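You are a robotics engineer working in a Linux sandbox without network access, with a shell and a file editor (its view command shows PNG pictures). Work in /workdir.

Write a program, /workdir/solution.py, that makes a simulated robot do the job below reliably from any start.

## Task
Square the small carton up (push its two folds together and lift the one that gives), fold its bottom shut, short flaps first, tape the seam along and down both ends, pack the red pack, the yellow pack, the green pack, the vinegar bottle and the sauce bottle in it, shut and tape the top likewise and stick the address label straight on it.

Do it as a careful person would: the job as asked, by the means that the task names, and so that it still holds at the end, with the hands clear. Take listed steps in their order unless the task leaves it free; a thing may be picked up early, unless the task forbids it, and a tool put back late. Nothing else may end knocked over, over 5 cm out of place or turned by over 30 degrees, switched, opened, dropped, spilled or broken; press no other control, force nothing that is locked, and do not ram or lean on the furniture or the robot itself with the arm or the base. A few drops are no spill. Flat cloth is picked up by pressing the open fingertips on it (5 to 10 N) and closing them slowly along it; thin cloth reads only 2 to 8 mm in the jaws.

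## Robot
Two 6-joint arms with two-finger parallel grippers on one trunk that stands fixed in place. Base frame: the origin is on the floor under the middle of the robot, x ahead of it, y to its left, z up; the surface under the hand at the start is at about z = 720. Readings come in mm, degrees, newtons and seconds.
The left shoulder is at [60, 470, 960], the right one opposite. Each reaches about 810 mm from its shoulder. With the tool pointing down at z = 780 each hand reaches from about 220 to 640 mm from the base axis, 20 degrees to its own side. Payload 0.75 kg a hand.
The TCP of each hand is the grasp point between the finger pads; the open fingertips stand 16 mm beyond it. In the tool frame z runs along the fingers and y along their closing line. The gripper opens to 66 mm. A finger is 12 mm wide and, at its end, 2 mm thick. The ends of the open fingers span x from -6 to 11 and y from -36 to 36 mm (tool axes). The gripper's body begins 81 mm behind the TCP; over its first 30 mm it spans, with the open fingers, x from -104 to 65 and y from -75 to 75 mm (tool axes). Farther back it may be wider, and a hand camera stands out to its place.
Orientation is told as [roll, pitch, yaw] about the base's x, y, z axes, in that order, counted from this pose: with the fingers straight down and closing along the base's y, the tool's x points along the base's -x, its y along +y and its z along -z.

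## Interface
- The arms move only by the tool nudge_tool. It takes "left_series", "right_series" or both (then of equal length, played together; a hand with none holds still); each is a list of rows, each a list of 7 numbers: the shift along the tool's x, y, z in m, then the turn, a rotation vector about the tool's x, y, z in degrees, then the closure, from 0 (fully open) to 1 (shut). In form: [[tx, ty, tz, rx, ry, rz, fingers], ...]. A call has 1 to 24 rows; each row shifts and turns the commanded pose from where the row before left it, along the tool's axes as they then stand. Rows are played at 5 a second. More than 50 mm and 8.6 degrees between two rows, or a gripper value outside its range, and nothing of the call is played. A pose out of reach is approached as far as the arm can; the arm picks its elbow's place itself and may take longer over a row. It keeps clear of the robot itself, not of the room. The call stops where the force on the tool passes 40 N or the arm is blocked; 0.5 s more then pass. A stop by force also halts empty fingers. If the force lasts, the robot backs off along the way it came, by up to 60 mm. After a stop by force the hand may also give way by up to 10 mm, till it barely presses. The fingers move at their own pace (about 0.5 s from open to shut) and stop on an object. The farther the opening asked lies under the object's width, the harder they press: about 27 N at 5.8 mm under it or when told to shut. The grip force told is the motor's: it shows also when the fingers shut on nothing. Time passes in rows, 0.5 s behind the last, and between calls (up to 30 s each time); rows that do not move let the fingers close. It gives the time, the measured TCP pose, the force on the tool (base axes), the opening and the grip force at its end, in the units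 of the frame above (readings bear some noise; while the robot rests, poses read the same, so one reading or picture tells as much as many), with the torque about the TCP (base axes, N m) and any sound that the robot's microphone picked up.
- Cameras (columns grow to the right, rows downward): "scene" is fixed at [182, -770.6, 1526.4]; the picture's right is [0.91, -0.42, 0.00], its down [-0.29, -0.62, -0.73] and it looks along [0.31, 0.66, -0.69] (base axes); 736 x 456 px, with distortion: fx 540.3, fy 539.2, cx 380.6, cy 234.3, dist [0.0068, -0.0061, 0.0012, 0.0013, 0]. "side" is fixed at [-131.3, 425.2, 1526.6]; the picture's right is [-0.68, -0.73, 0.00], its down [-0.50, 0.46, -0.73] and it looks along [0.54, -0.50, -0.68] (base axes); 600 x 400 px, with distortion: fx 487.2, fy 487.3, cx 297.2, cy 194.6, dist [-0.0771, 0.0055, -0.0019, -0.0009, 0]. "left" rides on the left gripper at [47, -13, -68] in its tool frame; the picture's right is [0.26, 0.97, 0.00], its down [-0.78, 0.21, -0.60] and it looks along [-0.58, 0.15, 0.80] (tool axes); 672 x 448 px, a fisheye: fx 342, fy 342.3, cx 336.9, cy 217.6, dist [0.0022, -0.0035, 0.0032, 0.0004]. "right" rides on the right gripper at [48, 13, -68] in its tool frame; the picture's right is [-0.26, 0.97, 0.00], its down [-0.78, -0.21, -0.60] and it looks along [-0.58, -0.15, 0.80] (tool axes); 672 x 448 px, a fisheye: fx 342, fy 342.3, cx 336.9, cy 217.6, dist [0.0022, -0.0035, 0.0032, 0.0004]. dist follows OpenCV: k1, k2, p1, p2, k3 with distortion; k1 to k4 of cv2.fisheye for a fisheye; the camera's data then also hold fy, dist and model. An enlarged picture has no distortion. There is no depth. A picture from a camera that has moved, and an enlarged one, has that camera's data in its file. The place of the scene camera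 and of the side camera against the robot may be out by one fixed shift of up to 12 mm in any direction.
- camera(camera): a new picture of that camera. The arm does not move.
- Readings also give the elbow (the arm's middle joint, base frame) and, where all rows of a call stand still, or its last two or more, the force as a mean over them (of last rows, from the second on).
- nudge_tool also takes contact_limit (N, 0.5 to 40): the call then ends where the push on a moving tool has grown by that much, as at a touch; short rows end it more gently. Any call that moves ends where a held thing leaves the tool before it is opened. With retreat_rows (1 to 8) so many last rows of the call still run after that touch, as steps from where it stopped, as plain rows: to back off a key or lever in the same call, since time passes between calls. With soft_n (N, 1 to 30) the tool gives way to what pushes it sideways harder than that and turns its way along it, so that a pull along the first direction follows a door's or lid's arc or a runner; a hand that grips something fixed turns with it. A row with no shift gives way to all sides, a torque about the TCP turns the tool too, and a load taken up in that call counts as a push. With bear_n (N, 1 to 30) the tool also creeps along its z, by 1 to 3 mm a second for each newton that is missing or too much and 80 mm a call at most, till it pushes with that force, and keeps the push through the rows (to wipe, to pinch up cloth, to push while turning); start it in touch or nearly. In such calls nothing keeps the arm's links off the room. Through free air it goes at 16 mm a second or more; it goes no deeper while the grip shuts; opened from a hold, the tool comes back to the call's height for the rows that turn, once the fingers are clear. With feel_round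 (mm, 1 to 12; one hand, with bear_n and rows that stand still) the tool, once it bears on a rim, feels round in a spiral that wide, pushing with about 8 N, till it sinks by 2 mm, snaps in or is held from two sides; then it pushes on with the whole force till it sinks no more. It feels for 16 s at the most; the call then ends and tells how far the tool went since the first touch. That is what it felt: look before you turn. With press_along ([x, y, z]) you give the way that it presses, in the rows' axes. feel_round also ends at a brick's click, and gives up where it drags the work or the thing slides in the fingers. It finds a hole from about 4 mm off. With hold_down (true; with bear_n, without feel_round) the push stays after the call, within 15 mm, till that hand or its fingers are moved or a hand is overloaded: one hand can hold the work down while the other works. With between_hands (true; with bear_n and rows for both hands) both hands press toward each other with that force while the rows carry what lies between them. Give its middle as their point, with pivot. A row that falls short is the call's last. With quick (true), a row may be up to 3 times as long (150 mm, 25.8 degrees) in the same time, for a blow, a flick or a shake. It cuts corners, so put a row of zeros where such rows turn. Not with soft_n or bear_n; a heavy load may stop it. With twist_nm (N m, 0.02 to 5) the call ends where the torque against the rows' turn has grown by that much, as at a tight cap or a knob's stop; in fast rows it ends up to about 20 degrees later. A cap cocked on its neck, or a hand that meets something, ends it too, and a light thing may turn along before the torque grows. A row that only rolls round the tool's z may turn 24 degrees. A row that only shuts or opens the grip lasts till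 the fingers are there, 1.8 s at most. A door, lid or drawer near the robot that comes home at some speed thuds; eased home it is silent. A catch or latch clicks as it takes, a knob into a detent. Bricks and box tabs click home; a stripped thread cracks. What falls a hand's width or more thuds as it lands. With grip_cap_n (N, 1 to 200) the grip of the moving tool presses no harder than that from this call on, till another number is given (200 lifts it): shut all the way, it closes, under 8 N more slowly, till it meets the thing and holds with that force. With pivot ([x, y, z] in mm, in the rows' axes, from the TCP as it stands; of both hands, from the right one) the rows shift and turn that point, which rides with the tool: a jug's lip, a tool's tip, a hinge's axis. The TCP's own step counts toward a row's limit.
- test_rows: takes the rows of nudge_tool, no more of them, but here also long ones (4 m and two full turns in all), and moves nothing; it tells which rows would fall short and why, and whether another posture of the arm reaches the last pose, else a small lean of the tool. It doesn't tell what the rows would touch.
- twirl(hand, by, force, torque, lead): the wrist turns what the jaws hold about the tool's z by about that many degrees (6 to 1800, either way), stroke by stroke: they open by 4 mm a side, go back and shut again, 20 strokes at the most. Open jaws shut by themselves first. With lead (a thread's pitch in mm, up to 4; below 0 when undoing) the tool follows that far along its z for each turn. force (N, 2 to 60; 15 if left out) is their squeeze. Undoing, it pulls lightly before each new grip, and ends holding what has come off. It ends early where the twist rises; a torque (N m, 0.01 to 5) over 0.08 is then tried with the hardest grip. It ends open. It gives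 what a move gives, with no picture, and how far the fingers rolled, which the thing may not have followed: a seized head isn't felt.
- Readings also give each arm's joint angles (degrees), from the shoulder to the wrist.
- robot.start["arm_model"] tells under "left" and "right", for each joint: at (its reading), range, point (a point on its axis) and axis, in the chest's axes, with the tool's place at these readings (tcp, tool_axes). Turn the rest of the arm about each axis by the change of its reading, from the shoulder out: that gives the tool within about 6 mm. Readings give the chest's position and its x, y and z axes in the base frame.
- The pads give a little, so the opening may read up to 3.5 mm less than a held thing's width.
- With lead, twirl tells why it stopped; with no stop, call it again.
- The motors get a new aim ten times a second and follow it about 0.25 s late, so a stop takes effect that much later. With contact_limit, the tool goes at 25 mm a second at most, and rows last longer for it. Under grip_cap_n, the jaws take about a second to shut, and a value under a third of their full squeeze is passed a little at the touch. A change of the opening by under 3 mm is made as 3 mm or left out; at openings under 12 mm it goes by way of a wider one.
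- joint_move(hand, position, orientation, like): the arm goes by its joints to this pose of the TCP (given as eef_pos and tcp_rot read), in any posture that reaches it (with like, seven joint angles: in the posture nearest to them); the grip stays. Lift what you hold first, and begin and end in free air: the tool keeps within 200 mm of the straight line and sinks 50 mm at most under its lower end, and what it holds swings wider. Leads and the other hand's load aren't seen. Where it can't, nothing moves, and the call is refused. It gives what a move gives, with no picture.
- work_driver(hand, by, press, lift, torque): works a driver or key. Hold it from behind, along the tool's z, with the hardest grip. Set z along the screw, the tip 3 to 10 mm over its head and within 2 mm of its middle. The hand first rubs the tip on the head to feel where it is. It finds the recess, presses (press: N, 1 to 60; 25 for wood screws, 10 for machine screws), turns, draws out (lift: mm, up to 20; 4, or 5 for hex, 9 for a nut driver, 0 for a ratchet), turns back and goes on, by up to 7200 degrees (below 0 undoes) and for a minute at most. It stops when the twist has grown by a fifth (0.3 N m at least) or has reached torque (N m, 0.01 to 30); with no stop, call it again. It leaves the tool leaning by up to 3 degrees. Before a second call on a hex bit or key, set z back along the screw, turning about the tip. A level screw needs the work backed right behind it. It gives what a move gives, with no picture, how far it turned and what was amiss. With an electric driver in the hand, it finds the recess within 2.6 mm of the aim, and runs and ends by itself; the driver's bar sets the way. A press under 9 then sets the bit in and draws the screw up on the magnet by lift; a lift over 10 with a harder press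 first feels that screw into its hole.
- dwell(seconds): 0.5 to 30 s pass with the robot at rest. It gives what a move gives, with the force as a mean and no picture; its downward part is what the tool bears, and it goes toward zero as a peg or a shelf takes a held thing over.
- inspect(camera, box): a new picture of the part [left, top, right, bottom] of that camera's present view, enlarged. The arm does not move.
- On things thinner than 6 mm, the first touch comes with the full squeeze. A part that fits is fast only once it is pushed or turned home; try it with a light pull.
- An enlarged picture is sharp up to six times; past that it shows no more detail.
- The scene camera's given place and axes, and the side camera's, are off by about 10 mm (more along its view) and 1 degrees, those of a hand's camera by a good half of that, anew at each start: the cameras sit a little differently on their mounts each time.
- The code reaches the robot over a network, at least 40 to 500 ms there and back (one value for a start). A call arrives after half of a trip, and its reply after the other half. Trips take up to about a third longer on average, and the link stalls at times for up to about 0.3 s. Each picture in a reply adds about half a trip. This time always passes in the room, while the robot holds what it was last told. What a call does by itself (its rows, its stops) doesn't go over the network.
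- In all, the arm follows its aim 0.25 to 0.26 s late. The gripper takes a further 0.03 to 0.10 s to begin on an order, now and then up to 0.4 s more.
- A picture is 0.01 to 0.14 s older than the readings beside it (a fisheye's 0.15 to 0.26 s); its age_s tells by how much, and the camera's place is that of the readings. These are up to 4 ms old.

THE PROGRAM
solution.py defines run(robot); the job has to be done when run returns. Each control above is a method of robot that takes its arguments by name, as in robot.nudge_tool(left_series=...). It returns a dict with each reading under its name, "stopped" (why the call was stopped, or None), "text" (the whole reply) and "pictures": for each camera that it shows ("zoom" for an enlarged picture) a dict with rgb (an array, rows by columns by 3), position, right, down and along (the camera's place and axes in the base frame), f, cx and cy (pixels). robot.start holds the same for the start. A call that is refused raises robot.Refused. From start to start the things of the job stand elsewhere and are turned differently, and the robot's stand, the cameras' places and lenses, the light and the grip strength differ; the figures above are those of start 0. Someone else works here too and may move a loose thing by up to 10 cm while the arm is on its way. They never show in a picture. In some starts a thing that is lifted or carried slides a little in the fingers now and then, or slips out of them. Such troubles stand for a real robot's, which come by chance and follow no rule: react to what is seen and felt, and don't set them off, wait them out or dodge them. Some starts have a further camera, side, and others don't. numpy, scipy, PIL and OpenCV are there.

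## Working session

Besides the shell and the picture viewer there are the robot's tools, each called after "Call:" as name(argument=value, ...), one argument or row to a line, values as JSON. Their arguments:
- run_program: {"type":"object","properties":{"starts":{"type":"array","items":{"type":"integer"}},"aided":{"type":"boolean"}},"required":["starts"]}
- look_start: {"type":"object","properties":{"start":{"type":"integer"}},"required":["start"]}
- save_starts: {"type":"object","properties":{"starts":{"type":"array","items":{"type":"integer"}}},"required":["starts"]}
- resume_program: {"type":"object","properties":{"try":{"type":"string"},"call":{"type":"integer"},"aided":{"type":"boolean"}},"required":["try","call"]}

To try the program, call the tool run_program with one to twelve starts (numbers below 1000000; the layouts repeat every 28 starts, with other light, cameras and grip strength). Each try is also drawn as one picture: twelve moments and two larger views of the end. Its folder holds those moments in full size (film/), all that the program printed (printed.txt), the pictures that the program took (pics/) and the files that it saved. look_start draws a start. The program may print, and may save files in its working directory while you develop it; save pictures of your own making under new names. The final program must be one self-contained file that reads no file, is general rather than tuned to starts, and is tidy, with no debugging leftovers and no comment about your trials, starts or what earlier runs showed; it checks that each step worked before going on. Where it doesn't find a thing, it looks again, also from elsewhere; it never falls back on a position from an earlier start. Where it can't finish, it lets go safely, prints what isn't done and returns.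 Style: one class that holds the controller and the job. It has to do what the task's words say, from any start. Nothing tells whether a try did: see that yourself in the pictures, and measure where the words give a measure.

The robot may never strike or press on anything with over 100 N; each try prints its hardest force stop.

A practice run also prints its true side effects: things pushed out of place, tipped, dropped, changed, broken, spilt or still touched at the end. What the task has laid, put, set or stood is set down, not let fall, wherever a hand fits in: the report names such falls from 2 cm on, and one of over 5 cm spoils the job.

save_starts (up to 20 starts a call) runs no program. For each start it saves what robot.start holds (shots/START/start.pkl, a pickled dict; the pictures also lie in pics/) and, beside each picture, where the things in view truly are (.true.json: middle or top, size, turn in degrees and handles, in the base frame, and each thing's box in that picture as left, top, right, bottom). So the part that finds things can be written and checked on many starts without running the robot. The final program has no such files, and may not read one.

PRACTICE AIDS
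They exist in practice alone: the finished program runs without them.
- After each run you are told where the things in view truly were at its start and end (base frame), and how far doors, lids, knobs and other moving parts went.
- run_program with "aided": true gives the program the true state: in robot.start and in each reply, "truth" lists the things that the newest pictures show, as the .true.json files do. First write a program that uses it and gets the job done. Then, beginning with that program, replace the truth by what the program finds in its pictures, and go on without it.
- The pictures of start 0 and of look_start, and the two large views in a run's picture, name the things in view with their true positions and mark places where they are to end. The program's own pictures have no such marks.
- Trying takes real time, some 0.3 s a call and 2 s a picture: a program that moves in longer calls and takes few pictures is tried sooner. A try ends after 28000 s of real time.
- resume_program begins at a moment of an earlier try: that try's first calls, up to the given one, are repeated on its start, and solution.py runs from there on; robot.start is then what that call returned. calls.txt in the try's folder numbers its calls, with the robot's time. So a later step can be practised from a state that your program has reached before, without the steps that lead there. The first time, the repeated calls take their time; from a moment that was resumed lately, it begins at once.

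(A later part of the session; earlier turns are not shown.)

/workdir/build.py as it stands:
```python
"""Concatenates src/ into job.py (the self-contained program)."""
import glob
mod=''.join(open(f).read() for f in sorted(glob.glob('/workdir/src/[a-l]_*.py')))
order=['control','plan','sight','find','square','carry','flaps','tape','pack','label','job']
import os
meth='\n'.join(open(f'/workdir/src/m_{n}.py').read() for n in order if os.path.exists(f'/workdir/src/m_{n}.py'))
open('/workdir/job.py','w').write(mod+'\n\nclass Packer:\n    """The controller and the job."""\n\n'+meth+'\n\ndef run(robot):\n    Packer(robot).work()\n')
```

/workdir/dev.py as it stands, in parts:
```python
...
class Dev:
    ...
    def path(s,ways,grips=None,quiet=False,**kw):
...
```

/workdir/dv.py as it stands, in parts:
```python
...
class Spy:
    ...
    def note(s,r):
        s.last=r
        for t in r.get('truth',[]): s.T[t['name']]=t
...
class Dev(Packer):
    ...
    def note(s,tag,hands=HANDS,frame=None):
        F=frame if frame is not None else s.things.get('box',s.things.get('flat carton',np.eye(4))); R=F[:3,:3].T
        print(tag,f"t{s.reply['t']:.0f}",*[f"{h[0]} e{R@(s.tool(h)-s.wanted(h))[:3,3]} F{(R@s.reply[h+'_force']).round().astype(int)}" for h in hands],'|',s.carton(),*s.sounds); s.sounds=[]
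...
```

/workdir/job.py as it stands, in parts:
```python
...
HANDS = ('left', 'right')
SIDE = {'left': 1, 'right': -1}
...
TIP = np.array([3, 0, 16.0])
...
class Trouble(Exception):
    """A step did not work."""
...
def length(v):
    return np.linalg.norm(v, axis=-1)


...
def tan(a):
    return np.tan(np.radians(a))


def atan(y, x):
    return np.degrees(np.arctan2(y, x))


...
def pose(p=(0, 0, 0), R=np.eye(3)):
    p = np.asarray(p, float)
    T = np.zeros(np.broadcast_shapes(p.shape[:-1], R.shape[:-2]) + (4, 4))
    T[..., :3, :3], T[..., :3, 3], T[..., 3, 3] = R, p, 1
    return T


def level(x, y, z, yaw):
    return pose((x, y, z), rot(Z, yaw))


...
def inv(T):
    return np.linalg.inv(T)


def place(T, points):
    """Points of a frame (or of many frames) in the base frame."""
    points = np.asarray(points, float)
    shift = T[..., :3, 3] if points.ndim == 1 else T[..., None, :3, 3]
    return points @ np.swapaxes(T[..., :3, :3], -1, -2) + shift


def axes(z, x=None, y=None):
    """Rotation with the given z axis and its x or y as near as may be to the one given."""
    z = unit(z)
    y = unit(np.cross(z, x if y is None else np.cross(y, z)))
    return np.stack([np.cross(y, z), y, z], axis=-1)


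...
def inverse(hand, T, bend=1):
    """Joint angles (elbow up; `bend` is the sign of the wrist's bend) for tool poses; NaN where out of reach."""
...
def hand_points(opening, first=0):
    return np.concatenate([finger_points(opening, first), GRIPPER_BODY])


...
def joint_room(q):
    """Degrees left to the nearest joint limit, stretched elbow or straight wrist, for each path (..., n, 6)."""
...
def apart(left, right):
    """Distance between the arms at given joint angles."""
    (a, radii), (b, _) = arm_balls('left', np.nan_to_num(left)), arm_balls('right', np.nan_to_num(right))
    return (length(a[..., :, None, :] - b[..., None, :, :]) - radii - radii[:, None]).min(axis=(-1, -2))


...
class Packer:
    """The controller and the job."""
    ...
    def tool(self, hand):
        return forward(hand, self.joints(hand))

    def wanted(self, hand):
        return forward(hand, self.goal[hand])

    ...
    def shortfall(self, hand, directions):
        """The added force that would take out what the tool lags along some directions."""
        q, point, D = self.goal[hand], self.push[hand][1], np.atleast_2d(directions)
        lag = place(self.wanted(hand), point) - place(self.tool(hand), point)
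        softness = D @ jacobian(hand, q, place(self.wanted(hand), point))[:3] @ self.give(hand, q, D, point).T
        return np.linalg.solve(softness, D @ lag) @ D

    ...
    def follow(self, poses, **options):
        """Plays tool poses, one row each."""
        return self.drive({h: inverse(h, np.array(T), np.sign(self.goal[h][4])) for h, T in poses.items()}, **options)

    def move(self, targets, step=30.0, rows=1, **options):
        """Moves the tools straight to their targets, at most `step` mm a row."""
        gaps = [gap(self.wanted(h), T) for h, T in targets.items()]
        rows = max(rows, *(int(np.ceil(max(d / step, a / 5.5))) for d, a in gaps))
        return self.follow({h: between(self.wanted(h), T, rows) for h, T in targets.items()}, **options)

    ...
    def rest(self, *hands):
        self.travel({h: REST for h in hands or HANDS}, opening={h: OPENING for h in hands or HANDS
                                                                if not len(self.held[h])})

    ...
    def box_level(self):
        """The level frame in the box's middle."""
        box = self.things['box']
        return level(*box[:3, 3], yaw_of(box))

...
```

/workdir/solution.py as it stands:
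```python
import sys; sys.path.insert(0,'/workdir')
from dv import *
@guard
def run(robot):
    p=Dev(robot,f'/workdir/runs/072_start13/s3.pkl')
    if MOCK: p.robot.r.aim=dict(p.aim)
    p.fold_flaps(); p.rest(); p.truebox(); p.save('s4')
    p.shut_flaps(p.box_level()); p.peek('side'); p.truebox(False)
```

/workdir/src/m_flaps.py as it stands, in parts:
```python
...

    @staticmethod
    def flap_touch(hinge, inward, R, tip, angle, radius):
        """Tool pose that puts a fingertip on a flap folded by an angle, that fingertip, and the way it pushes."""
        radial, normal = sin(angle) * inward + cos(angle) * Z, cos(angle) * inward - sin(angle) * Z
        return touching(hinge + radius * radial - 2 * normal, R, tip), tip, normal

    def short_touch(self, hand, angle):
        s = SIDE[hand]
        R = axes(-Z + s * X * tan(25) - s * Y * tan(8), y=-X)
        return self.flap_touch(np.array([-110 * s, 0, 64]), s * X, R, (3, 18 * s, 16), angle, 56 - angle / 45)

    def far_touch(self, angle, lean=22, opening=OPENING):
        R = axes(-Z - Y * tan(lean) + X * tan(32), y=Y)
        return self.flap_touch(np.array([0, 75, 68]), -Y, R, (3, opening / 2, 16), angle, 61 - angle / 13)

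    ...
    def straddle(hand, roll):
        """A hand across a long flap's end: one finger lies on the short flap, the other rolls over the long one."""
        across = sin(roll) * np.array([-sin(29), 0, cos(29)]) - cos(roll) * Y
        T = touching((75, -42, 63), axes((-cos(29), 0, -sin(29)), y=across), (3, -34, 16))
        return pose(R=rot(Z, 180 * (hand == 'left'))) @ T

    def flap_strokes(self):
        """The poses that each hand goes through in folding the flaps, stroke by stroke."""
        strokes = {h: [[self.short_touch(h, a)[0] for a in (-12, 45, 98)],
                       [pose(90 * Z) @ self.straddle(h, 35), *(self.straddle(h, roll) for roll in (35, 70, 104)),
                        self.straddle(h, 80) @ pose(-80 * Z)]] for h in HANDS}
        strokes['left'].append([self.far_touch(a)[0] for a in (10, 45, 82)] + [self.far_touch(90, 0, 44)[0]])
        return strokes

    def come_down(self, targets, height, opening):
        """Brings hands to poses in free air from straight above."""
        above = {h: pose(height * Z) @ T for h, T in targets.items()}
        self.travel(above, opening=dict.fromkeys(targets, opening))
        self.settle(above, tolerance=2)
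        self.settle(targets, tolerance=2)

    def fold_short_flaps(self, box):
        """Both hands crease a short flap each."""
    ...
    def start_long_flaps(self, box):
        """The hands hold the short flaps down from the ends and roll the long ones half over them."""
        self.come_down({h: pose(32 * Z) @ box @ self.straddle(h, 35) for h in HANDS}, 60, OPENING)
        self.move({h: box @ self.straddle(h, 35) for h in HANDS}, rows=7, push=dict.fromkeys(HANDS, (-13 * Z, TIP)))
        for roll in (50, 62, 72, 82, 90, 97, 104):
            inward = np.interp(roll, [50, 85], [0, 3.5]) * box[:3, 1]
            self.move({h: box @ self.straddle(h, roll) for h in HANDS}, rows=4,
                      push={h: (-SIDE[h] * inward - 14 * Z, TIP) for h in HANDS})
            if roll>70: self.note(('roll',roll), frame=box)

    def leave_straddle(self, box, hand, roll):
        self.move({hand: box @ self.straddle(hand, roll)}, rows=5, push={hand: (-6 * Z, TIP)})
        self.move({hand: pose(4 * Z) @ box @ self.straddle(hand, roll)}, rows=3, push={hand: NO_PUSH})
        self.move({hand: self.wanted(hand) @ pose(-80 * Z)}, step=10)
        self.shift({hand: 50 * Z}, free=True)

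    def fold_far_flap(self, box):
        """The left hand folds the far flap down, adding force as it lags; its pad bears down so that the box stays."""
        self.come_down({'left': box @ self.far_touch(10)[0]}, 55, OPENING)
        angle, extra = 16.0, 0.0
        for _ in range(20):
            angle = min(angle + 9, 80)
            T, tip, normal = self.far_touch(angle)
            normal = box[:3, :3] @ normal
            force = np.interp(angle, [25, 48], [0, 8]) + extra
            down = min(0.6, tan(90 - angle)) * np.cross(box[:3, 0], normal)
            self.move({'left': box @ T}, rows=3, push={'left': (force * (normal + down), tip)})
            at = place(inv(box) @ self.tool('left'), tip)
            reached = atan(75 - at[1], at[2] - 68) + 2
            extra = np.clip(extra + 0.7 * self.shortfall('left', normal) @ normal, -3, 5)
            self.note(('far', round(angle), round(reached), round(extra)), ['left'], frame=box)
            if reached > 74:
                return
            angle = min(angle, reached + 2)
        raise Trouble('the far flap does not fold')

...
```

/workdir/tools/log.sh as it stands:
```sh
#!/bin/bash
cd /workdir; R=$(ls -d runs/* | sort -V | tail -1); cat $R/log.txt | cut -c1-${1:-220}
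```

```bash
cd /workdir; python3 - <<'E'
s=open('src/m_flaps.py').read()
a=s.index("    def far_touch"); b=s.index("    @staticmethod\n    def straddle")
s=s[:a]+'''    def long_touch(self, hand, angle, opening=36):
        s = SIDE[hand]
        R = axes(-Z - s * Y * tan(22) + s * X * tan(32), y=s * Y)
        return self.flap_touch(np.array([-18 * s, 75 * s, 68]), -s * Y, R, (3, opening / 2, 16), angle, 59 - angle / 13)

'''+s[b:]
a=s.index("    def flap_strokes"); b=s.index("    def come_down")
s=s[:a]+'''    def flap_strokes(self, hand):
        """The poses that a hand goes through in folding the flaps, stroke by stroke."""
        return [[self.short_touch(hand, a)[0] for a in (-12, 45, 98)],
                [pose(90 * Z) @ self.straddle(hand, 35), *(self.straddle(hand, roll) for roll in (35, 65, 95)),
                 self.straddle(hand, 62) @ pose(-80 * Z)],
                [pose(55 * Z) @ self.long_touch(hand, 8)[0], *(self.long_touch(hand, a)[0] for a in (8, 45, 90))]]

'''+s[b:]
s=s.replace("for roll in (50, 62, 72, 82, 90, 97, 104):","for roll in (50, 62, 72, 82, 89, 95):")
a=s.index("    def fold_far_flap"); b=s.index("    @staticmethod\n    def hold_touch")
s=s[:a]+'''    def fold_long_flap(self, box, hand):
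        """Folds a long flap flat and stays on it. The pad bears down along the flap, so that the box stays."""
        self.come_down({hand: box @ self.long_touch(hand, 8)[0]}, 55, 36)
        angle, extra = 14.0, 0.0
        for _ in range(20):
            angle = min(angle + 9, 90)
            T, tip, normal = self.long_touch(hand, angle)
            normal = box[:3, :3] @ normal
            force = np.interp(angle, [22, 48], [0, 8]) + extra
            down = min(0.6, tan(90 - angle)) * np.cross(SIDE[hand] * box[:3, 0], normal)
            self.move({hand: box @ T}, rows=3, push={hand: (force * (normal + down), tip)})
            at = place(inv(box) @ self.tool(hand), tip)
            reached = atan(75 - SIDE[hand] * at[1], at[2] - 68) + 2
            extra = np.clip(extra + 0.7 * self.shortfall(hand, normal) @ normal, -4, 7)
            self.note(('long', round(angle), round(reached), round(extra)), [hand], frame=box)
            if reached > 82:
                break
            angle = min(angle, reached + 2)
        else:
            raise Trouble('a long flap does not fold')
        self.follow({hand: [box @ self.long_touch(hand, 90, width)[0] for width in (30, 24, 18, 12, 12)]},
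                    opening={hand: [30, 24, 18, 12, 12]}, push={hand: (-17 * Z, TIP)})

    def fold_flaps(self):
        """Folds the upper flaps, short ones first, and creases them.

        A long flap jams on short ones that have sprung back, so these are held down till it lies over them.
        One hand always holds the box down while the other folds.
        """
        box = self.box_level()
        self.fold_short_flaps(box)
        self.start_long_flaps(box)
        for hand in HANDS:
            self.leave_straddle(box, hand, 62)
            self.note('out', frame=box)
            self.fold_long_flap(box, hand)
            self.note('flat', frame=box)
        for angle, force in ((75, 5), (60, 1), (42, 0)):
            touches = {h: self.long_touch(h, angle, 12) for h in HANDS}
            self.move({h: box @ t[0] for h, t in touches.items()}, rows=4,
                      push={h: (-force * Z, t[1]) for h, t in touches.items()})
            self.note(angle, frame=box)
        self.move({h: self.wanted(h) @ pose(-60 * Z) for h in HANDS}, free=True)

'''+s[b:]
open('src/m_flaps.py','w').write(s)
E
python3 build.py; python3 mock.py 13 | tail -32 | cut -c1-120
cat > /tmp/t7.py <<'E'
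import sys; sys.path.insert(0,'/workdir')
from dv import *
p=Packer.__new__(Packer)
B=level(363,-115,864,-42)
for h in HANDS:
    for st in p.flap_strokes(h): print(h, joint_room(inverse(h,B@np.array(st))).round(), inverse(h,B@st[-1]))
L=place(p.long_touch('left',90,12)[0],hand_points(12))
for a in (8,45,70,90):
    R=place(p.long_touch('right',a)[0],hand_points(36)); print(a,length(L[:,None]-R).min(), apart(inverse('left',B@p.long_touch('left',90,12)[0]),inverse('right',B@p.long_touch('right',a)[0])))
E
python3 /tmp/t7.py
```

```text
short t23 l e[ -3.9   2.7 -19.9] F[0 0 0] r e[ -1.4  -3.7 -15. ] F[0 0 0] | lw:2 rw:2 c[396, 50, 722] -91 0
('roll', 72) t44 l e[ -6.9  -8.9 -28.6] F[0 0 0] r e[ -0.4   0.  -17.5] F[0 0 0] | lw:2 rw:2 c[396, 50, 722] -91 0
('roll', 82) t45 l e[ -8.3 -13.  -28.8] F[0 0 0] r e[ -0.6   0.6 -17.6] F[0 0 0] | lw:2 rw:2 c[396, 50, 722] -91 0
('roll', 89) t46 l e[ -8.8 -14.3 -28.9] F[0 0 0] r e[ -0.8   0.7 -17.9] F[0 0 0] | lw:2 rw:2 c[396, 50, 722] -91 0
('roll', 95) t47 l e[ -8.9 -14.2 -28.9] F[0 0 0] r e[ -0.8   0.7 -18. ] F[0 0 0] | lw:2 rw:2 c[396, 50, 722] -91 0
out t53 l e[0.2 1.5 7. ] F[0 0 0] r e[ -0.8   0.7 -18. ] F[0 0 0] | lw:2 rw:2 c[396, 50, 722] -91 0
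('long', 23, 29, -1) t66 l e[ 1.5 -2.9 -7.3] F[0 0 0] | lw:2 rw:2 c[396, 50, 722] -91 0
('long', 32, 45, -3) t67 l e[ -0.7  -7.3 -11.1] F[0 0 0] | lw:2 rw:2 c[396, 50, 722] -91 0
('long', 41, 58, -4) t68 l e[ -2.5  -6.1 -15.9] F[0 0 0] | lw:2 rw:2 c[396, 50, 722] -91 0
('long', 50, 74, -4) t69 l e[ -4.7  -3.8 -22.7] F[0 0 0] | lw:2 rw:2 c[396, 50, 722] -91 0
('long', 59, 84, -4) t70 l e[ -3.8  -0.3 -23. ] F[0 0 0] | lw:2 rw:2 c[396, 50, 722] -91 0
flat t72 l e[-10.2   5.5 -40.9] F[0 0 0] r e[ -0.8   0.7 -18. ] F[0 0 0] | lw:2 rw:2 c[396, 50, 722] -91 0
out t78 l e[-10.2   5.5 -40.9] F[0 0 0] r e[-0.5 -0.6  6.3] F[0 0 0] | lw:2 rw:2 c[396, 50, 722] -91 0
('long', 23, 27, -4) t89 r e[-1.   2.6 -3.8] F[0 0 0] | lw:2 rw:2 c[396, 50, 722] -91 0
('long', 32, 36, -4) t90 r e[-1.7  2.7 -2.7] F[0 0 0] | lw:2 rw:2 c[396, 50, 722] -91 0
('long', 41, 46, -4) t91 r e[-1.3  2.6 -5.4] F[0 0 0] | lw:2 rw:2 c[396, 50, 722] -91 0
('long', 50, 58, -4) t92 r e[-0.8  1.7 -8.2] F[0 0 0] | lw:2 rw:2 c[396, 50, 722] -91 0
('long', 59, 67, -4) t93 r e[-0.9  1.2 -8.7] F[0 0 0] | lw:2 rw:2 c[396, 50, 722] -91 0
('long', 68, 77, -4) t94 r e[-1.2  0.7 -8.9] F[0 0 0] | lw:2 rw:2 c[396, 50, 722] -91 0
('long', 77, 91, -4) t95 r e[ -2.4  -3.6 -13.4] F[0 0 0] | lw:2 rw:2 c[396, 50, 722] -91 0
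flat t97 l e[-10.2   5.5 -40.9] F[0 0 0] r e[  0.6  -9.2 -16.6] F[0 0 0] | lw:2 rw:2 c[396, 50, 722] -91 0
75 t98 l e[-0.5  3.1 -2.6] F[0 0 0] r e[ 1.2 -1.3  0.4] F[0 0 0] | lw:2 rw:2 c[396, 50, 722] -91 0
60 t100 l e[0.9 2.6 5.2] F[0 0 0] r e[ 1.6 -0.2  4.6] F[0 0 0] | lw:2 rw:2 c[396, 50, 722] -91 0
42 t101 l e[0.8 1.3 7.6] F[0 0 0] r e[ 0.  -4.3  0.1] F[0 0 0] | lw:2 rw:2 c[396, 50, 722] -91 0
SAVED s4 call 181 t 107
50 t118 l e[ -1.9   1.1 -16.7] F[0 0 0] | lw:2 rw:2 c[396, 50, 722] -91 0
58 t119 l e[ -4.2   1.8 -26.5] F[0 0 0] | lw:2 rw:2 c[396, 50, 722] -91 0
66 t120 l e[ -6.4   2.7 -34.2] F[0 0 0] | lw:2 rw:2 c[396, 50, 722] -91 0
75 t121 l e[ -8.3   3.5 -39.8] F[0 0 0] | lw:2 rw:2 c[396, 50, 722] -91 0
85 t122 l e[-10.4   4.5 -45.4] F[0 0 0] | lw:2 rw:2 c[396, 50, 722] -91 0
90 t123 l e[-12.4   5.4 -51. ] F[0 0 0] | lw:2 rw:2 c[396, 50, 722] -91 0
start 13 calls 102 pics 1 t 123
left 33.0 [ 64.4  37.1  60.5  -3.   56.6 115.3]
left 13.0 [ 72.6   5.8 115.2 -86.4  26.5  40.1]
left 35.0 [59.7 34.8 66.5 13.1 43.8  5.6]
right 37.0 [ 33.   22.6  84.7  27.1  73.6 -24.8]
right 13.0 [ 11.3  35.2  68.9  49.6 112.9 -60.4]
right 50.0 [  31.7   14.5   99.4   40.8   61.2 -119.6]
8 63.94192406354284 54.567428691888026
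45 48.63347013894042 39.257161419208984
70 40.83781668977503 26.04044870379026
90 34.70380487476325 21.486707120325804
```

Call:
resume_program(
  try="072_start13",
  call=94,
  aided=true,
)

```text
start 13: the program ran to its end; ended at 284 s after 95 calls; force stops 0; side effects: sampler back bottom is still touched; sampler front bottom is still touched; picture: runs/078_start13/film.png
truly, at the start (base frame, mm): small carton middle [396.0, 50.0, 722.0], turned -91.0 degrees; red pack middle [400.0, 326.0, 782.0], turned 91.0 degrees; small carton inside top [334.0, 52.0, 798.0], turned -91.0 degrees; yellow pack middle [325.0, 320.0, 782.0], turned 94.0 degrees; green pack middle [250.0, 314.0, 782.0], turned 97.0 degrees; vinegar bottle middle [363.0, 418.0, 772.0], turned 94.0 degrees; sauce bottle middle [273.0, 411.0, 772.0], turned 94.0 degrees; address label middle [442.0, -327.0, 795.0], turned -86.0 degrees; small carton front bottom flap middle [289.0, 53.0, 722.0], turned to 0.0 degrees (shut 90.0, open 0.0); small carton left bottom flap middle [294.0, 88.0, 728.0], turned to 0.0 degrees (shut 90.0, open 0.0); small carton back bottom flap middle [286.0, -97.0, 731.0], turned to 0.0 degrees (shut 90.0, open 0.0); small carton left wall middle [396.0, 85.0, 728.0], turned to 2.0 degrees (shut 90.0, open 0.0); small carton back wall middle [392.0, -100.0, 731.0], turned to 178.0 degrees (shut 90.0, open 0.0); small carton right bottom flap middle [289.0, -132.0, 724.0], turned to -0.0 degrees (shut 90.0, open 0.0); sampler tray middle [322.0, 360.0, 727.0], turned 94.0 degrees; small carton right wall middle [391.0, -135.0, 724.0], turned to 2.0 degrees (shut 90.0, open 0.0)
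truly, at the end (base frame, mm): small carton middle [310.0, -172.0, 864.0], turned -43.0 degrees; red pack middle [400.0, 326.0, 782.0], turned 91.0 degrees; small carton inside top [362.0, -116.0, 926.0], turned -43.0 degrees; yellow pack middle [325.0, 320.0, 782.0], turned 94.0 degrees; green pack middle [250.0, 314.0, 782.0], turned 97.0 degrees; vinegar bottle middle [363.0, 418.0, 772.0], turned 94.0 degrees; sauce bottle middle [273.0, 411.0, 772.0], turned 94.0 degrees; address label middle [442.0, -327.0, 795.0], turned -86.0 degrees; small carton left bottom flap middle [308.0, -68.0, 928.0], turned to 90.0 degrees (shut 90.0, open 0.0); small carton front bottom flap middle [336.0, -144.0, 932.0], turned to 90.3 degrees (shut 90.0, open 0.0); small carton back bottom flap middle [391.0, -90.0, 932.0], turned to 90.3 degrees (shut 90.0, open 0.0); small carton right bottom flap middle [418.0, -166.0, 928.0], turned to 90.0 degrees (shut 90.0, open 0.0); small carton left wall middle [281.0, -41.0, 864.0], turned to 88.2 degrees (shut 90.0, open 0.0); small carton back wall middle [417.0, -62.0, 864.0], turned to 91.8 degrees (shut 90.0, open 0.0); small carton right wall middle [446.0, -193.0, 864.0], turned to 88.2 degrees (shut 90.0, open 0.0); small carton left top flap middle [281.0, -41.0, 762.0], turned to 0.0 degrees (shut 90.0, open 0.0)
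truly, parts that move: small carton front bottom flap turns from 90 (shut) to 0 (open) degrees: 0 at the start, 0 to 90.3 on the way, 90.3 at the end; small carton left bottom flap turns from 90 (shut) to 0 (open) degrees: 0 at the start, 0 to 98.2 on the way, 90 at the end; small carton back bottom flap turns from 90 (shut) to 0 (open) degrees: 0 at the start, 0 to 90.3 on the way, 90.3 at the end; small carton left wall turns from 90 (shut) to 0 (open) degrees: 2 at the start, 2 to 91.4 on the way, 88.2 at the end; small carton back wall turns from 90 (shut) to 0 (open) degrees: 178 at the start, 88.6 to 178 on the way, 91.8 at the end; small carton right bottom flap turns from 90 (shut) to 0 (open) degrees: -0 at the start, -0 to 99.8 on the way, 90 at the end; small carton right wall turns from 90 (shut) to 0 (open) degrees: 2 at the start, 2 to 91.4 on the way, 88.2 at the end; small carton front top flap turns from 90 (shut) to 0 (open) degrees: 0.5 at the start, -1.3 to 3 on the way, 3 at the end
```

```bash
cd /workdir; tools/log.sh 200
```

```text
short t175 l e[ 0.8 -0.   1.2] F[ 5 -2  5] r e[-2.7  0.6 -0.3] F[0 0 6] | lbf:92 lw:88 rbf:96 rw:88 c[311, -169, 864] -43 90
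('roll', 72) t196 l e[ 0.3 -2.4 -3.3] F[ 0  0 12] r e[ 1.3  2.8 -2. ] F[ 1 -2 12] | bbf:21 fbf:22 lbf:95 lw:88 rbf:96 rw:88 c[311, -170, 864] -42 90
('roll', 82) t198 l e[-0.  -4.  -3.9] F[-3  3 12] r e[ 0.9  1.8 -2.8] F[ 0 -4 12] | bbf:32 fbf:32 lbf:95 lw:88 rbf:97 rw:88 c[311, -170, 864] -43 90
('roll', 89) t199 l e[-0.2 -3.9 -5.1] F[-3  2 12] r e[ 0.9  1.6 -3.4] F[-1 -6 11] | bbf:40 fbf:39 lbf:96 lw:88 rbf:97 rw:88 c[311, -170, 864] -43 90
('roll', 95) t201 l e[ 0.1 -2.9 -5. ] F[-4  4 12] r e[ 0.7  1.5 -3.6] F[ 0 -6 11] | bbf:43 fbf:43 lbf:96 lw:88 rbf:97 rw:88 c[311, -170, 864] -43 90
out t207 l e[-1.2  0.4  0.4] F[ 1  0 -2] r e[ 0.3  2.5 -3.6] F[-1 -4 10] | bbf:20 fbf:43 ftf:-1 lbf:88 lw:88 rbf:97 rw:88 c[312, -169, 864] -43 90
('long', 23, 18, 1) t220 l e[3.7 3.6 3.6] F[-3  2  0] | bbf:21 fbf:43 ftf:-1 lbf:88 lw:88 rbf:97 rw:88 c[312, -168, 864] -43 90
('long', 29, 26, 1) t222 l e[4.2 2.4 3.5] F[-3  3  3] | bbf:28 fbf:43 ftf:-1 lbf:88 lw:88 rbf:97 rw:88 c[312, -168, 864] -43 90
('long', 37, 31, 2) t223 l e[3.7 5.8 0.9] F[1 3 4] | bbf:33 fbf:43 ftf:-1 lbf:88 lw:88 rbf:97 rw:88 c[312, -168, 864] -43 90
('long', 42, 40, 3) t224 l e[ 2.9  3.3 -1.8] F[2 1 7] | bbf:42 fbf:43 ftf:-1 lbf:88 lw:88 rbf:97 rw:88 c[312, -168, 864] -43 90
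('long', 51, 55, 2) t225 l e[ 0.3  3.2 -7.2] F[5 0 9] | bbf:55 fbf:43 ftf:-1 lbf:88 lw:88 rbf:97 rw:88 c[312, -168, 864] -43 90
('long', 60, 67, 0) t227 l e[-0.9  3.9 -9.5] F[-1  0  6] | bbf:67 fbf:43 ftf:-1 lbf:88 lw:88 rbf:97 rw:88 c[312, -168, 864] -43 90
('long', 69, 77, -2) t228 l e[ 0.3  4.7 -9.3] F[-1  1  8] | bbf:77 btf:2 fbf:43 lbf:88 lw:88 rbf:97 rw:88 c[312, -168, 864] -43 90
('long', 78, 81, -3) t229 l e[ 1.1  5.8 -4.3] F[-1  2  8] | bbf:80 btf:2 fbf:43 lbf:89 lw:88 rbf:97 rw:88 c[312, -168, 864] -43 90
('long', 87, 87, -3) t230 l e[ 1.2  5.9 -1. ] F[-1  1  7] | bbf:86 btf:2 fbf:43 lbf:89 lw:88 rbf:97 rw:88 c[312, -168, 864] -43 90
flat t232 l e[ 0.8  1.  -1.8] F[ 6 -2 16] r e[ 0.3  3.2 -3.7] F[ 1 -1 10] | bbf:90 btf:2 fbf:44 lbf:90 lw:88 rbf:97 rw:88 c[312, -168, 864] -43 90
out t238 l e[ 0.4  1.  -1.7] F[ 5 -2 16] r e[ 0.4  0.7 -0.1] F[ 0  0 -3] | bbf:90 btf:2 fbf:24 lbf:90 lw:88 rbf:90 rw:88 c[312, -168, 864] -43 90
('long', 23, 24, -1) t246 r e[-1.4  1.2  1.5] F[-2 -4  0] | bbf:90 btf:2 fbf:24 lbf:90 lw:88 rbf:90 rw:88 c[312, -168, 864] -43 90
('long', 32, 31, 0) t248 r e[-0.8 -1.  -0. ] F[-2 -5  1] | bbf:90 btf:3 fbf:31 lbf:90 lw:88 rbf:90 rw:88 c[313, -168, 864] -43 90
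('long', 41, 42, -1) t249 r e[-1.   0.9 -0.4] F[-1 -5  4] | bbf:90 btf:3 fbf:41 lbf:90 lw:88 rbf:90 rw:88 c[313, -168, 864] -43 90
('long', 50, 49, 1) t250 r e[-1.  -0.4  1.3] F[-1 -4  6] | bbf:90 btf:3 fbf:48 lbf:90 lw:88 rbf:90 rw:88 c[313, -167, 864] -43 90
('long', 59, 59, 1) t252 r e[-1.  -0.2  0.2] F[-1 -3  7] | bbf:90 btf:3 fbf:58 lbf:90 lw:88 rbf:90 rw:88 c[313, -167, 864] -43 90
('long', 68, 66, 3) t253 r e[-0.8 -0.4  2.4] F[0 1 7] | bbf:90 btf:3 fbf:65 lbf:90 lw:88 rbf:90 rw:88 c[313, -167, 864] -43 90
('long', 77, 79, 1) t254 r e[-1.2 -1.4 -2.8] F[0 2 6] | bbf:90 btf:2 fbf:80 lbf:90 lw:88 rbf:90 rw:88 c[312, -169, 864] -43 90
('long', 86, 88, -1) t255 r e[-1.4 -1.1 -2.5] F[1 2 6] | bbf:90 btf:2 fbf:89 ftf:-1 lbf:90 lw:88 rbf:90 rw:88 c[312, -169, 864] -43 90
flat t257 l e[ 0.2 -0.1 -1.8] F[ 6 -3 13] r e[-1.3  0.6  0.7] F[ 1  6 10] | bbf:90 btf:2 fbf:90 lbf:90 lw:88 rbf:90 rw:88 c[311, -169, 864] -43 90
75 t258 l e[-1.5 -0.6 -5.8] F[-3  1  0] r e[-0.7 -1.3 -0.6] F[-1  0  1] | bbf:80 btf:1 fbf:77 ftf:1 lbf:89 lw:88 rbf:89 rw:88 c[311, -170, 864] -43 90
60 t260 l e[0.8 2.6 0.2] F[ 2 -1 -2] r e[ 0.1 -0.7  0.8] F[ 0  0 -2] | bbf:62 btf:2 fbf:63 lbf:89 lw:88 rbf:89 rw:88 c[312, -170, 864] -43 90
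42 t261 l e[ 0.9 -0.8  0.1] F[ 2  0 -2] r e[ 0.2 -1.3 -0.4] F[ 1  4 -1] | bbf:52 btf:2 fbf:49 lbf:88 lw:88 rbf:88 rw:88 c[312, -170, 864] -43 90
box at [ 363.1 -115.1  864. ] -43 off by [-0.1  0.1  0. ] -1 | bbf:52 fbf:48 lbf:88 rbf:88 rw:88 c[312, -170, 864] -43 90
SAVED s4 call 174 t 268
50 t278 l e[-0.8 -0.  -0.5] F[1 0 2] | bbf:52 btf:2 fbf:49 lbf:88 lw:88 rbf:88 rw:88 c[312, -170, 864] -43 90
58 t279 l e[-1.5 -0.7 -8.1] F[-1  1  4] | bbf:62 fbf:62 lbf:89 lw:88 rbf:89 rw:88 c[312, -170, 864] -43 90
66 t280 l e[-1.6 -0.4 -9.6] F[-1  0  6] | bbf:72 fbf:72 lbf:89 lw:88 rbf:89 rw:88 c[312, -170, 864] -43 90
75 t282 l e[ -1.9   1.4 -12.8] F[0 0 8] | bbf:84 btf:2 fbf:84 lbf:90 lw:88 rbf:90 rw:88 c[312, -170, 864] -43 90
85 t283 l e[ -2.2   0.7 -10.1] F[-4  2 15] | bbf:90 btf:1 fbf:90 lbf:90 lw:88 rbf:90 rw:88 c[311, -170, 864] -43 90
90 t284 l e[-2.  -1.4 -5.6] F[-4  0 21] | bbf:90 fbf:90 ftf:3 lbf:90 lw:88 rbf:90 rw:88 c[310, -172, 864] -43 90
box at [ 361.1 -117.1  864. ] -43 off by [-0.1 -2.8  0. ] 0 | bbf:90 fbf:90 lbf:90 lw:88 rbf:90 rw:88 c[310, -172, 864] -43 90
```

```bash
cd /workdir
cat gunlib.py; cat runs/060_start13/solution.py; cat runs/060_start13/log.txt | cut -c1-200 | tail -50; cat src/m_sight.py
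```

```text
from plan import *
def gun(d):
    for t in d.r.get('truth',[]):
        if 'tape' in t['name'] or 'strip' in t['name']: print('    ',{k:v for k,v in t.items() if k not in('box','size')})
def gun_in_tool(beta,flip=True):
    c,s=np.cos(np.radians(beta)),np.sin(np.radians(beta))
    return (Rz(180) if flip else np.eye(3))@np.column_stack([[-c,0,s],[0,1,0],[-s,0,-c]])
class GG: T=gun_in_tool(52); grip=np.array([-42,-14,-4.])
ROLLER=np.array([140.5,-49.5,0])
def gunpose(P,e,move):
    """tool pose for roller centre P, handle elevation e over the direction of travel `move` (level)"""
    m=unit(move); e=np.radians(e); a=-(m*np.cos(e)+Z*np.sin(e)); b=-m*np.sin(e)+Z*np.cos(e)
    G=np.column_stack([a,b,np.cross(a,b)]); return np.array(P,float)+G@(GG.grip-ROLLER),G@GG.T.T
def roller(d):
    p,R=d.pose('right'); return p+R@GG.T@(ROLLER-GG.grip)
def gunintool(d):
    g=d.T['red tape gun']; p,R=d.pose('right'); print('gun',g['centre'],g['yaw'],g['tilt'],'in tool',R.T@(np.array(g['centre'])-p),'expected',-GG.T@GG.grip,{k:v for k,v in g.items() if k not in('box','size','centre','yaw','tilt','name')})
def grab(d,beta=48):
    g=d.T['red tape gun']; G=Rz(g['yaw']); p=np.array(g['centre'],float)+G@GG.grip; R=G@gun_in_tool(beta).T
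    enter(d,'right',[(p+Z*z,R) for z in (150,70,0)])
    d.to(right=(p+Z*50,R),grips={'right':0}); d.to(right=(p+Z*2,R),step=12,say=1)
    d.setgrip('right',1,5); d.say(['right'])
    d.by(right=Z*30,step=8,say=1,free=False,push={'right':Z*3.7}); d.cam('right'); gunintool(d)
    d.by(right=Z*170,step=20,say=1,free=False); d.cam('right'); d.cam('scene'); gunintool(d)
def holdpose(c,U,th,g=None,u=-30,al=42,rho=54):
    W=np.cross(Z,U); t=np.radians(th); R=frame(-Z+U*np.tan(np.radians(al)),x=-U)
    return c+U*u+Z*(68+rho*np.cos(t)+2)-R@[-6 if al<0 else 11,0,16],R
def holdgrip(th,rho=54): return max(0,1-2*(75-rho*np.sin(np.radians(th)))/66)
def hold(d,c,U):
    enter(d,'left',[holdpose(c+Z*z,U,50) for z in (60,30,0)]+[holdpose(c,U,90)])
    d.to(left=holdpose(c+Z*12,U,50),grips={'left':0})
    for th,f in ((55,4),(65,9),(75,12),(85,14),(90,18)):
        d.to(left=holdpose(c,U,th),n=3,free=False,grips={'left':holdgrip(th)},push={'left':-Z*f})
    report(d,U,np.cross(Z,U))
def gsay(d,c,U,tag=''):
    W=np.cross(Z,U); B=np.array([U,W,Z]); N=names(d)
    print(tag,f"t{d.r['t']:.0f} roller",B@(roller(d)-c),'F',B@np.array(d.r['right_force']),'w',d.r['right_width'],'gunerr',B@(np.array(N['red tape gun']['centre'])-d.pose('right')[0]+d.pose('right')[1]@GG.T@GG.grip),getattr(d,'heard',''))
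    d.heard=''
def sidehold(c,U,z=0,u=-10,w=54):
    W=np.cross(Z,U); n=Rz(-58)@U; R=frame(-Z+n,x=-n)
    return c+U*u+W*w+Z*(70+z)-R@[11,0,16],R
class Roll:
    def __init__(s,d,c,U):
        s.d,s.c,s.U=d,c,U; s.W=np.cross(Z,U); s.off=np.array([0,-8.,0]); s.B=np.column_stack([U,s.W,Z])
    def G(s,u,z,e): return gunpose(s.c+s.B@(np.array([u,0,70+z])+s.off),e,-s.U)
    def go(s,u,z,e,n=None,F=0,gain=.7,tag='',zoom=False,step=8,rows=2):
        d=s.d; N=np.zeros(3) if n is None else s.B@unit([n[0],0,n[1]])
        p,R=s.G(u,z,e); P=p+R@GG.T@(ROLLER-GG.grip); com=p+R@GG.T@(np.array([25,-5,0])-GG.grip)
        d.moment={'right':(np.cross(P-p,N*F)+np.cross(com-p,Z*3.7))/1000}
        d.to(right=(p,R),free=False,step=step,n=rows,push={'right':N*F+Z*3.7})
        err=s.B.T@(roller(d)-P)
        if F: s.off+=gain*s.B.T@N*(N@(roller(d)-P))
        d.cam('side'); gsay(d,s.c,s.U,f'{tag} ({u:.0f},{z:.0f},{e:.0f}) rerr{err} off{s.off}')
        if zoom: d.zoomat('side',s.c+Z*60,90)
import sys,os; sys.path.insert(0,'/workdir')
from gunlib import *
def run(robot):
    tolog(); d=Bot(robot,pickle.load(open('/workdir/st054.pkl','rb'))[0]); look(d); look(d,'side')
    c,U,W=boxpose(d); print(c,U); m=-U; top=c+Z*70
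    hold(d,c,U)
    for k in('scene','side'): CAMS[k]=robot.camera(camera=k)['pictures'][k]
    r=Roll(d,c,U)
    glide(d,'right',*r.G(230,70,82),free=False); r.go(170,0,82,step=30); r.go(160,-50,82,step=30); r.go(140,-50,82)
    for f in (3,6,6): r.go(122,-50,82,(-1,0),f)
    for z in (-25,0): r.go(122,z,82,(-1,0),6,gain=.3)
    r.go(122,20,82,(-1,0),5,gain=0); r.off[0]=-6; r.go(95,20,82,zoom=1)
    for u in (95,95,75,55): r.go(u,13,82,(0,-1),8,gain=.5)
    d.by(left=Z*25,free=False,push={'left':Z*0},step=10)
    d.to(left=sidehold(c,U,25,u=10),free=False); d.to(left=sidehold(c,U,u=10),free=False,step=8,push={'left':-Z*15})
    r.go(20,13,76,(0,-1),8,zoom=1)
    pickle.dump((d.state(),r.off,c,U),open('/workdir/st060.pkl','wb')); print('SAVED')
    for u,e in ((-10,68),(-40,58),(-70,48),(-95,40)): r.go(u,13,e,(0,-1),8,zoom=u==-95)
    r.off[0]=0
    r.go(-115,13,35,(0,-1),7,gain=0); r.go(-135,10,32,(0,-1),4,gain=0); r.go(-137,-15,30,zoom=1)
    for f in (3,6,6): r.go(-125,-15,30,(1,0),f,gain=.5)
    for z in (-30,-50): r.go(-125,z,30,(1,0),6,gain=.3,zoom=z==-50)
    for u in (-135,-150,-170,-200): r.go(u,-50,30,tag='off')
    d.by(left=Z*10,free=False,push={'left':Z*0},n=3); d.by(left=Z*50); park(d,['left']); r.go(-200,100,50,step=30); r.go(0,200,80,step=30)
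    d.jmove('left',*lookpose('left',c-U*280+W*60+Z*150,c-U*110+Z*40)); d.cam('left')
     fbf:51.0 ftf:1.2 rbf:87.0 rtf:-0.0 rw:89.9 [([329.0, -167.0, 864.0], -32.0, 90)]
     fbf:51.0 ftf:1.2 rbf:87.0 rtf:-0.0 rw:89.9 [([329.0, -167.0, 864.0], -32.0, 90)]
[ 370.  -101.5  864. ] [ 0.8 -0.5  0. ]
left margin 35.11438587343858 [ 70.7  32.8  54.1 -28.5  61.2  45.3] [ 70.7  34.9  68.7 -34.9  47.   56.1]
t288 l p[ 339.9  -83.5 1048.2] e[-2.5  0.7  0.2] er[ 0.1  0.3 -0.2] F[-1.6  5.4 -0.9] w66.0 g0 q[ 71  32  55 -28  61  45]
 t295  l e[-0.2 -0.3 -1.4] F[-1.8 -1.1 23. ] r e[2.6 0.5 5.2] F[ 2.4  1.1 -6.4] | short 90.0 90.0 long 90.3 87.6 shear 89.9 at [ 367.5 -105.5] -32.0 90
 (170,0,82) rerr[0.6 2.2 1. ] off[ 0. -8.  0.] t306 roller [170.6  -5.8  71. ] F [ 3.7  5.6 -1.3] w 21.8 gunerr [ 3.   6.7 -1. ] 
 (160,-50,82) rerr[-1.7  2.5 -2.4] off[ 0. -8.  0.] t307 roller [158.3  -5.5  17.6] F [ 4.   6.5 -3.2] w 21.8 gunerr [ 0.9  7.6 -1.4] 
 (140,-50,82) rerr[-0.8  1.6 -2.5] off[ 0. -8.  0.] t308 roller [139.2  -6.4  17.5] F [ 3.8  5.6 -2.6] w 21.8 gunerr [ 1.6  7.2 -0.4] 
 (122,-50,82) rerr[-4.   3.1 -1. ] off[-2.8 -8.   0. ] t310 roller [118.   -4.9  19. ] F [ 4.9  5.8 -4. ] w 21.8 gunerr [ 2.2  7.3 -0.9] 
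 (122,-50,82) rerr[-4.2  3.1 -1.5] off[-5.8 -8.   0. ] t311 roller [114.9  -4.9  18.5] F [ 7.7  4.6 -2.8] w 21.8 gunerr [ 1.8  7.6 -0.4] 
 (122,-50,82) rerr[-3.4  2.9 -1.2] off[-8.1 -8.   0. ] t312 roller [112.9  -5.1  18.8] F [ 7.1  6.1 -2.9] w 21.8 gunerr [ 3.   7.7 -0.7]  rip
 (122,-25,82) rerr[-2.1  0.7 -0.7] off[-8.8 -8.   0. ] t313 roller [111.8  -7.3  44.3] F [ 4.7  2.6 -7.3] w 21.8 gunerr [ 3.5  7.8 -0.5]  rip
 (122,0,82) rerr[-2.3  1.7 -0.4] off[-9.5 -8.   0. ] t315 roller [110.9  -6.3  69.6] F [ 4.5 -0.2 -7.4] w 21.8 gunerr [3.4 7.1 0.2]  rip
 (122,20,82) rerr[-26.1   7.4   0.5] off[-9.5 -8.   0. ] t316 roller [86.5 -0.6 90.5] F [-1.  -3.7 -7.3] w 21.8 gunerr [ 3.6  7.9 -0.4]  rip
 (95,20,82) rerr[-0.1  3.  -0.9] off[-6. -8.  0.] t318 roller [88.9 -5.  89.1] F [ 2.3  6.2 -1.9] w 21.8 gunerr [2.9 7.4 0. ] 
 (95,13,82) rerr[0.5 1.4 3.1] off[-6.  -8.   1.5] t319 roller [89.5 -6.6 86.1] F [1.1 4.2 3.3] w 21.8 gunerr [ 3.4  7.4 -0.3] 
 (95,13,82) rerr[ 0.  -0.2  1.8] off[-6.  -8.   2.4] t320 roller [89.  -8.2 86.3] F [-1.  -1.7 -3.7] w 21.8 gunerr [ 3.3  7.1 -0.4] 
 (75,13,82) rerr[ 3.9 -0.7  0.2] off[-6.  -8.   2.5] t322 roller [72.9 -8.7 85.6] F [2.4 4.9 3.5] w 21.8 gunerr [2.9 8.  0.2]  rip
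 (55,13,82) rerr[ 4.5 -0.4 -0.1] off[-6.  -8.   2.4] t323 roller [53.5 -8.4 85.4] F [2.4 4.5 3. ] w 21.8 gunerr [3.9 7.8 0.3]  rip
 (20,13,76) rerr[ 0.5 -2.1 -3.8] off[-6.  -8.  -0.2] t330 roller [ 14.5 -10.1  81.7] F [1.1 5.5 1.6] w 21.8 gunerr [2.9 8.9 2.1]  rip
SAVED
 (-10,13,68) rerr[-2.  -2.8 -4.8] off[-6.  -8.  -3.6] t333 roller [-18.  -10.8  78. ] F [ 1.2 -3.  -0.9] w 21.8 gunerr [1.8 9.3 4.2]  rip, rip
 (-40,13,58) rerr[-6.7 -0.5 -5.3] off[-6.  -8.  -7.3] t335 roller [-52.7  -8.5  74.1] F [ 1.8 -2.8 -4. ] w 21.8 gunerr [-0.2 10.   5.9]  rip
 (-70,13,48) rerr[-4.5 -1.1 -4.3] off[ -6.   -8.  -10.3] t338 roller [-80.5  -9.1  71.4] F [ 2.9 -3.4 -2.6] w 21.8 gunerr [-2.7 10.6  7.3] 
 (-95,13,40) rerr[-3.5  0.7 -3.1] off[ -6.   -8.  -12.5] t340 roller [-104.5   -7.3   69.5] F [ 4.3 -4.  -1. ] w 21.8 gunerr [-4.6 10.6  7.6]  snap, rip
 (-115,13,35) rerr[-11.8   0.3 -12. ] off[  0.   -8.  -12.5] t342 roller [-126.8   -7.7   58.5] F [ 2.6 -4.7 -4.6] w 21.8 gunerr [-4.9  9.4  8. ] 
 (-135,10,32) rerr[-8.8  1.  -7.8] off[  0.   -8.  -12.5] t343 roller [-143.8   -7.    59.6] F [ 4.7 -3.1 -5.6] w 21.8 gunerr [-5.1  9.5  8. ] 
 (-137,-15,30) rerr[-3.7  3.5 -1.2] off[  0.   -8.  -12.5] t345 roller [-140.7   -4.5   41.3] F [ 3.2 -2.9 -2.8] w 21.8 gunerr [-6.2  9.4  7.6] 
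 (-125,-15,30) rerr[ 0.2  4.9 -1.8] off[  0.1  -8.  -12.5] t346 roller [-124.8   -3.1   40.7] F [-7.8  4.8 -5. ] w 21.8 gunerr [-6.7 10.   7.5]  rip
 (-125,-15,30) rerr[ 1.8  4.5 -1.3] off[  1.   -8.  -12.5] t347 roller [-123.1   -3.5   41.2] F [-10.1   5.6  -4.4] w 21.8 gunerr [-6.2  9.7  7.3] 
 (-125,-15,30) rerr[ 1.   3.8 -0.9] off[  1.5  -8.  -12.5] t348 roller [-123.    -4.2   41.5] F [-9.5  5.2 -4. ] w 21.8 gunerr [-5.9  9.5  6.8] 
 (-125,-30,30) rerr[1.1 4.2 2.6] off[  1.8  -8.  -12.5] t350 roller [-122.4   -3.8   30.1] F [-4.7 -0.6 -2. ] w 21.8 gunerr [-6.5 10.6  6. ]  rip
 (-125,-50,30) rerr[0.9 3.7 2. ] off[  2.1  -8.  -12.5] t351 roller [-122.3   -4.3    9.5] F [-4.7 -0.  -2.2] w 21.8 gunerr [-6.4 10.1  6.4]  rip
off (-135,-50,30) rerr[-7.7  3.   2.2] off[  2.1  -8.  -12.5] t352 roller [-140.6   -5.     9.7] F [ 3.4 -4.  -4. ] w 21.8 gunerr [-6.2 10.   5.9] 
off (-150,-50,30) rerr[-6.2  3.   2. ] off[  2.1  -8.  -12.5] t354 roller [-154.1   -5.     9.5] F [ 3.5 -5.1 -4.9] w 21.8 gunerr [-5.8  9.9  6.1] 
off (-170,-50,30) rerr[-4.4  3.   1.8] off[  2.1  -8.  -12.5] t355 roller [-172.3   -5.     9.3] F [ 4.7 -4.  -4.3] w 21.8 gunerr [-6.   9.   6.2] 
off (-200,-50,30) rerr[-5.3  3.   1.7] off[  2.1  -8.  -12.5] t356 roller [-203.2   -5.     9.2] F [ 5.9 -4.8 -3.3] w 21.8 gunerr [-5.   8.4  5.4] 
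 (-200,100,50) rerr[1.9 2.3 1.4] off[  2.1  -8.  -12.5] t366 roller [-196.    -5.7  158.9] F [ 3.6 -4.1 -7.7] w 21.8 gunerr [-2.5  7.7  3.5]  snap
    # ------------------------------------------------------------------ cameras

    def photo(self, hand):
        """A picture of a hand's camera with the arm at rest."""
        self.drive({hand: [self.goal[hand]]})
        picture = self.robot.camera(camera=hand)['pictures'][hand]
        return self.view_of(hand, picture)

    def view_of(self, hand, picture):
        given = pose(picture['position'], axes(picture['along'], x=np.array(picture['right'])))
        view = {'rgb': picture['rgb'], 'hand': hand, 'model': picture['model'], 'dist': np.array(picture['dist']),
                'focal': np.array([picture['f'], picture['fy']]), 'centre': np.array([picture['cx'], picture['cy']]),
                'read': self.joints(hand) - self.zero[hand] - BACKLASH * self.sense[hand],
                'seat': inv(self.read_pose(hand)) @ given, 'opening': self.reply[hand + '_width']}
        return self.locate(view)

    def locate(self, view, slack=0.0):
        """Gives a picture the pose that follows from the present calibration."""
        hand = view['hand']
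        view['joints'] = view['read'] + self.zero[hand] + slack
        view['tool'] = forward(hand, view['joints'])
        view['pose'] = view['tool'] @ self.mount[hand] @ view['seat']
        return view

    def calibrate(self, views):
        """Finds the joints' zero errors and the cameras' seats from points seen in pairs of pictures.

        Each picture also gets a little slack of its own in every joint. Returns the number of
        point pairs that agree with the result.
        """
        found, pairs = [features(view) for view in views], []
        for i, j in itertools.combinations(range(len(views)), 2):
            a, b = matches(found[i], found[j])
            moved = length(a - b) > 6
            if moved.sum() >= 8:
                pairs.append((i, j, sight_lines(views[i], a[moved]), sight_lines(views[j], b[moved])))
        steady = {}
        for hand in HANDS:
            own = [view for view in views if view['hand'] == hand]
            steady[hand] = dict(own[0], grey=np.percentile([v['rgb'].mean(2) for v in own], 70, axis=0).astype('f'))
        spread = np.array(([2, 1, 1, 4, 3, 3] + [5, 5, 5, 0.3, 0.3, 0.3]) * 2 + [0.08] * 6 * len(views))
        state, agreeing = np.zeros(len(spread)), 0
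        for tolerance in [30, 20, 14, 10, 7, 5, 3.5, 2.5, 2, 1.5, 1.2, 1, 0.8] + [0.7] * 7:
            effects = self.apply_calibration(views, state)
            normal, gradient, agreeing = np.diag(spread ** -2.0), state / spread ** 2, 0
            for i, j, a, b in pairs:
                A, B = views[i]['pose'], views[j]['pose']
                a, b, base = a @ A[:3, :3].T, b @ B[:3, :3].T, B[:3, 3] - A[:3, 3]
                e, across = unit(base), np.cross(a, b)
                scale = views[i]['focal'][0] / np.hypot(length(np.cross(a, e)), length(np.cross(b, e)))
                miss = across @ e * scale
                slide = (across - np.outer(across @ e, e)) / length(base)
                rows = (np.hstack([-slide, np.radians(np.cross(a, np.cross(b, e)))]) @ effects[i]
                        + np.hstack([slide, np.radians(np.cross(b, np.cross(e, a)))]) @ effects[j]) * scale[:, None]
                weight = 1 / (1 + (miss / tolerance) ** 2) ** 2 / tolerance ** 2
                normal += rows.T * weight @ rows
                gradient += rows.T @ (weight * miss)
                agreeing += np.sum(np.abs(miss) < 1)
            for hand, first in zip(HANDS, (6, 18)) if tolerance < 2 else ():
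                miss, rows = self.finger_misses(steady[hand], 12 if tolerance > 1 else 5)
                weight = 0.5 / (1 + (miss / tolerance / 3) ** 2)
                normal[first:first + 6, first:first + 6] += rows.T * weight @ rows
                gradient[first:first + 6] += rows.T @ (weight * miss)
            state -= np.linalg.solve(normal, gradient)
        self.apply_calibration(views, state)
        return agreeing

    def apply_calibration(self, views, state):
        """Adopts a calibration and tells how each camera pose changes with each of its numbers."""
        for hand, part in zip(HANDS, state[:24].reshape(2, 12)):
            self.goal[hand] = self.goal[hand] + part[:6] - self.zero[hand]
            self.zero[hand] = part[:6].copy()
            eye = next(view['seat'][:3, 3] for view in views if view['hand'] == hand)
            self.mount[hand] = pose(eye + part[6:9], rot(part[9:])) @ pose(-eye)
        effects = np.zeros((len(views), 6, len(state)))
        for k, view in enumerate(views):
            own, first = slice(24 + 6 * k, 30 + 6 * k), 12 * HANDS.index(view['hand'])
            self.locate(view, state[own])
            J = jacobian(view['hand'], view['joints'], view['pose'][:3, 3])
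            effects[k][:, own] = effects[k][:, first:first + 6] = J
            effects[k][:, first + 6:first + 12] = np.kron(np.eye(2), view['tool'][:3, :3])
        return effects

    def finger_misses(self, view, reach):
        """How far the fingers' outline is drawn from where it is seen, and how the camera's seat changes that."""
        view = dict(view, pose=self.mount[view['hand']] @ view['seat'])
        points, ways = along(np.concatenate([FINGER_OUTLINE, FINGER_OUTLINE[:, ::-1] * [1, -1, 1]]), 3)
        grey, uv, normal = cross_sections(view, view['grey'], points, ways, reach)
        offset, _ = peaks(ndimage.gaussian_filter1d(np.nan_to_num(grey), 1.5, axis=1, order=1))
        arms = np.radians(points - view['pose'][:3, 3])
        changes = [X, Y, Z] + [np.cross(e, arms) for e in (X, Y, Z)]
        return -offset, np.stack([((pixels(view, points - c) - uv) * normal).sum(1) for c in changes], axis=1)
```

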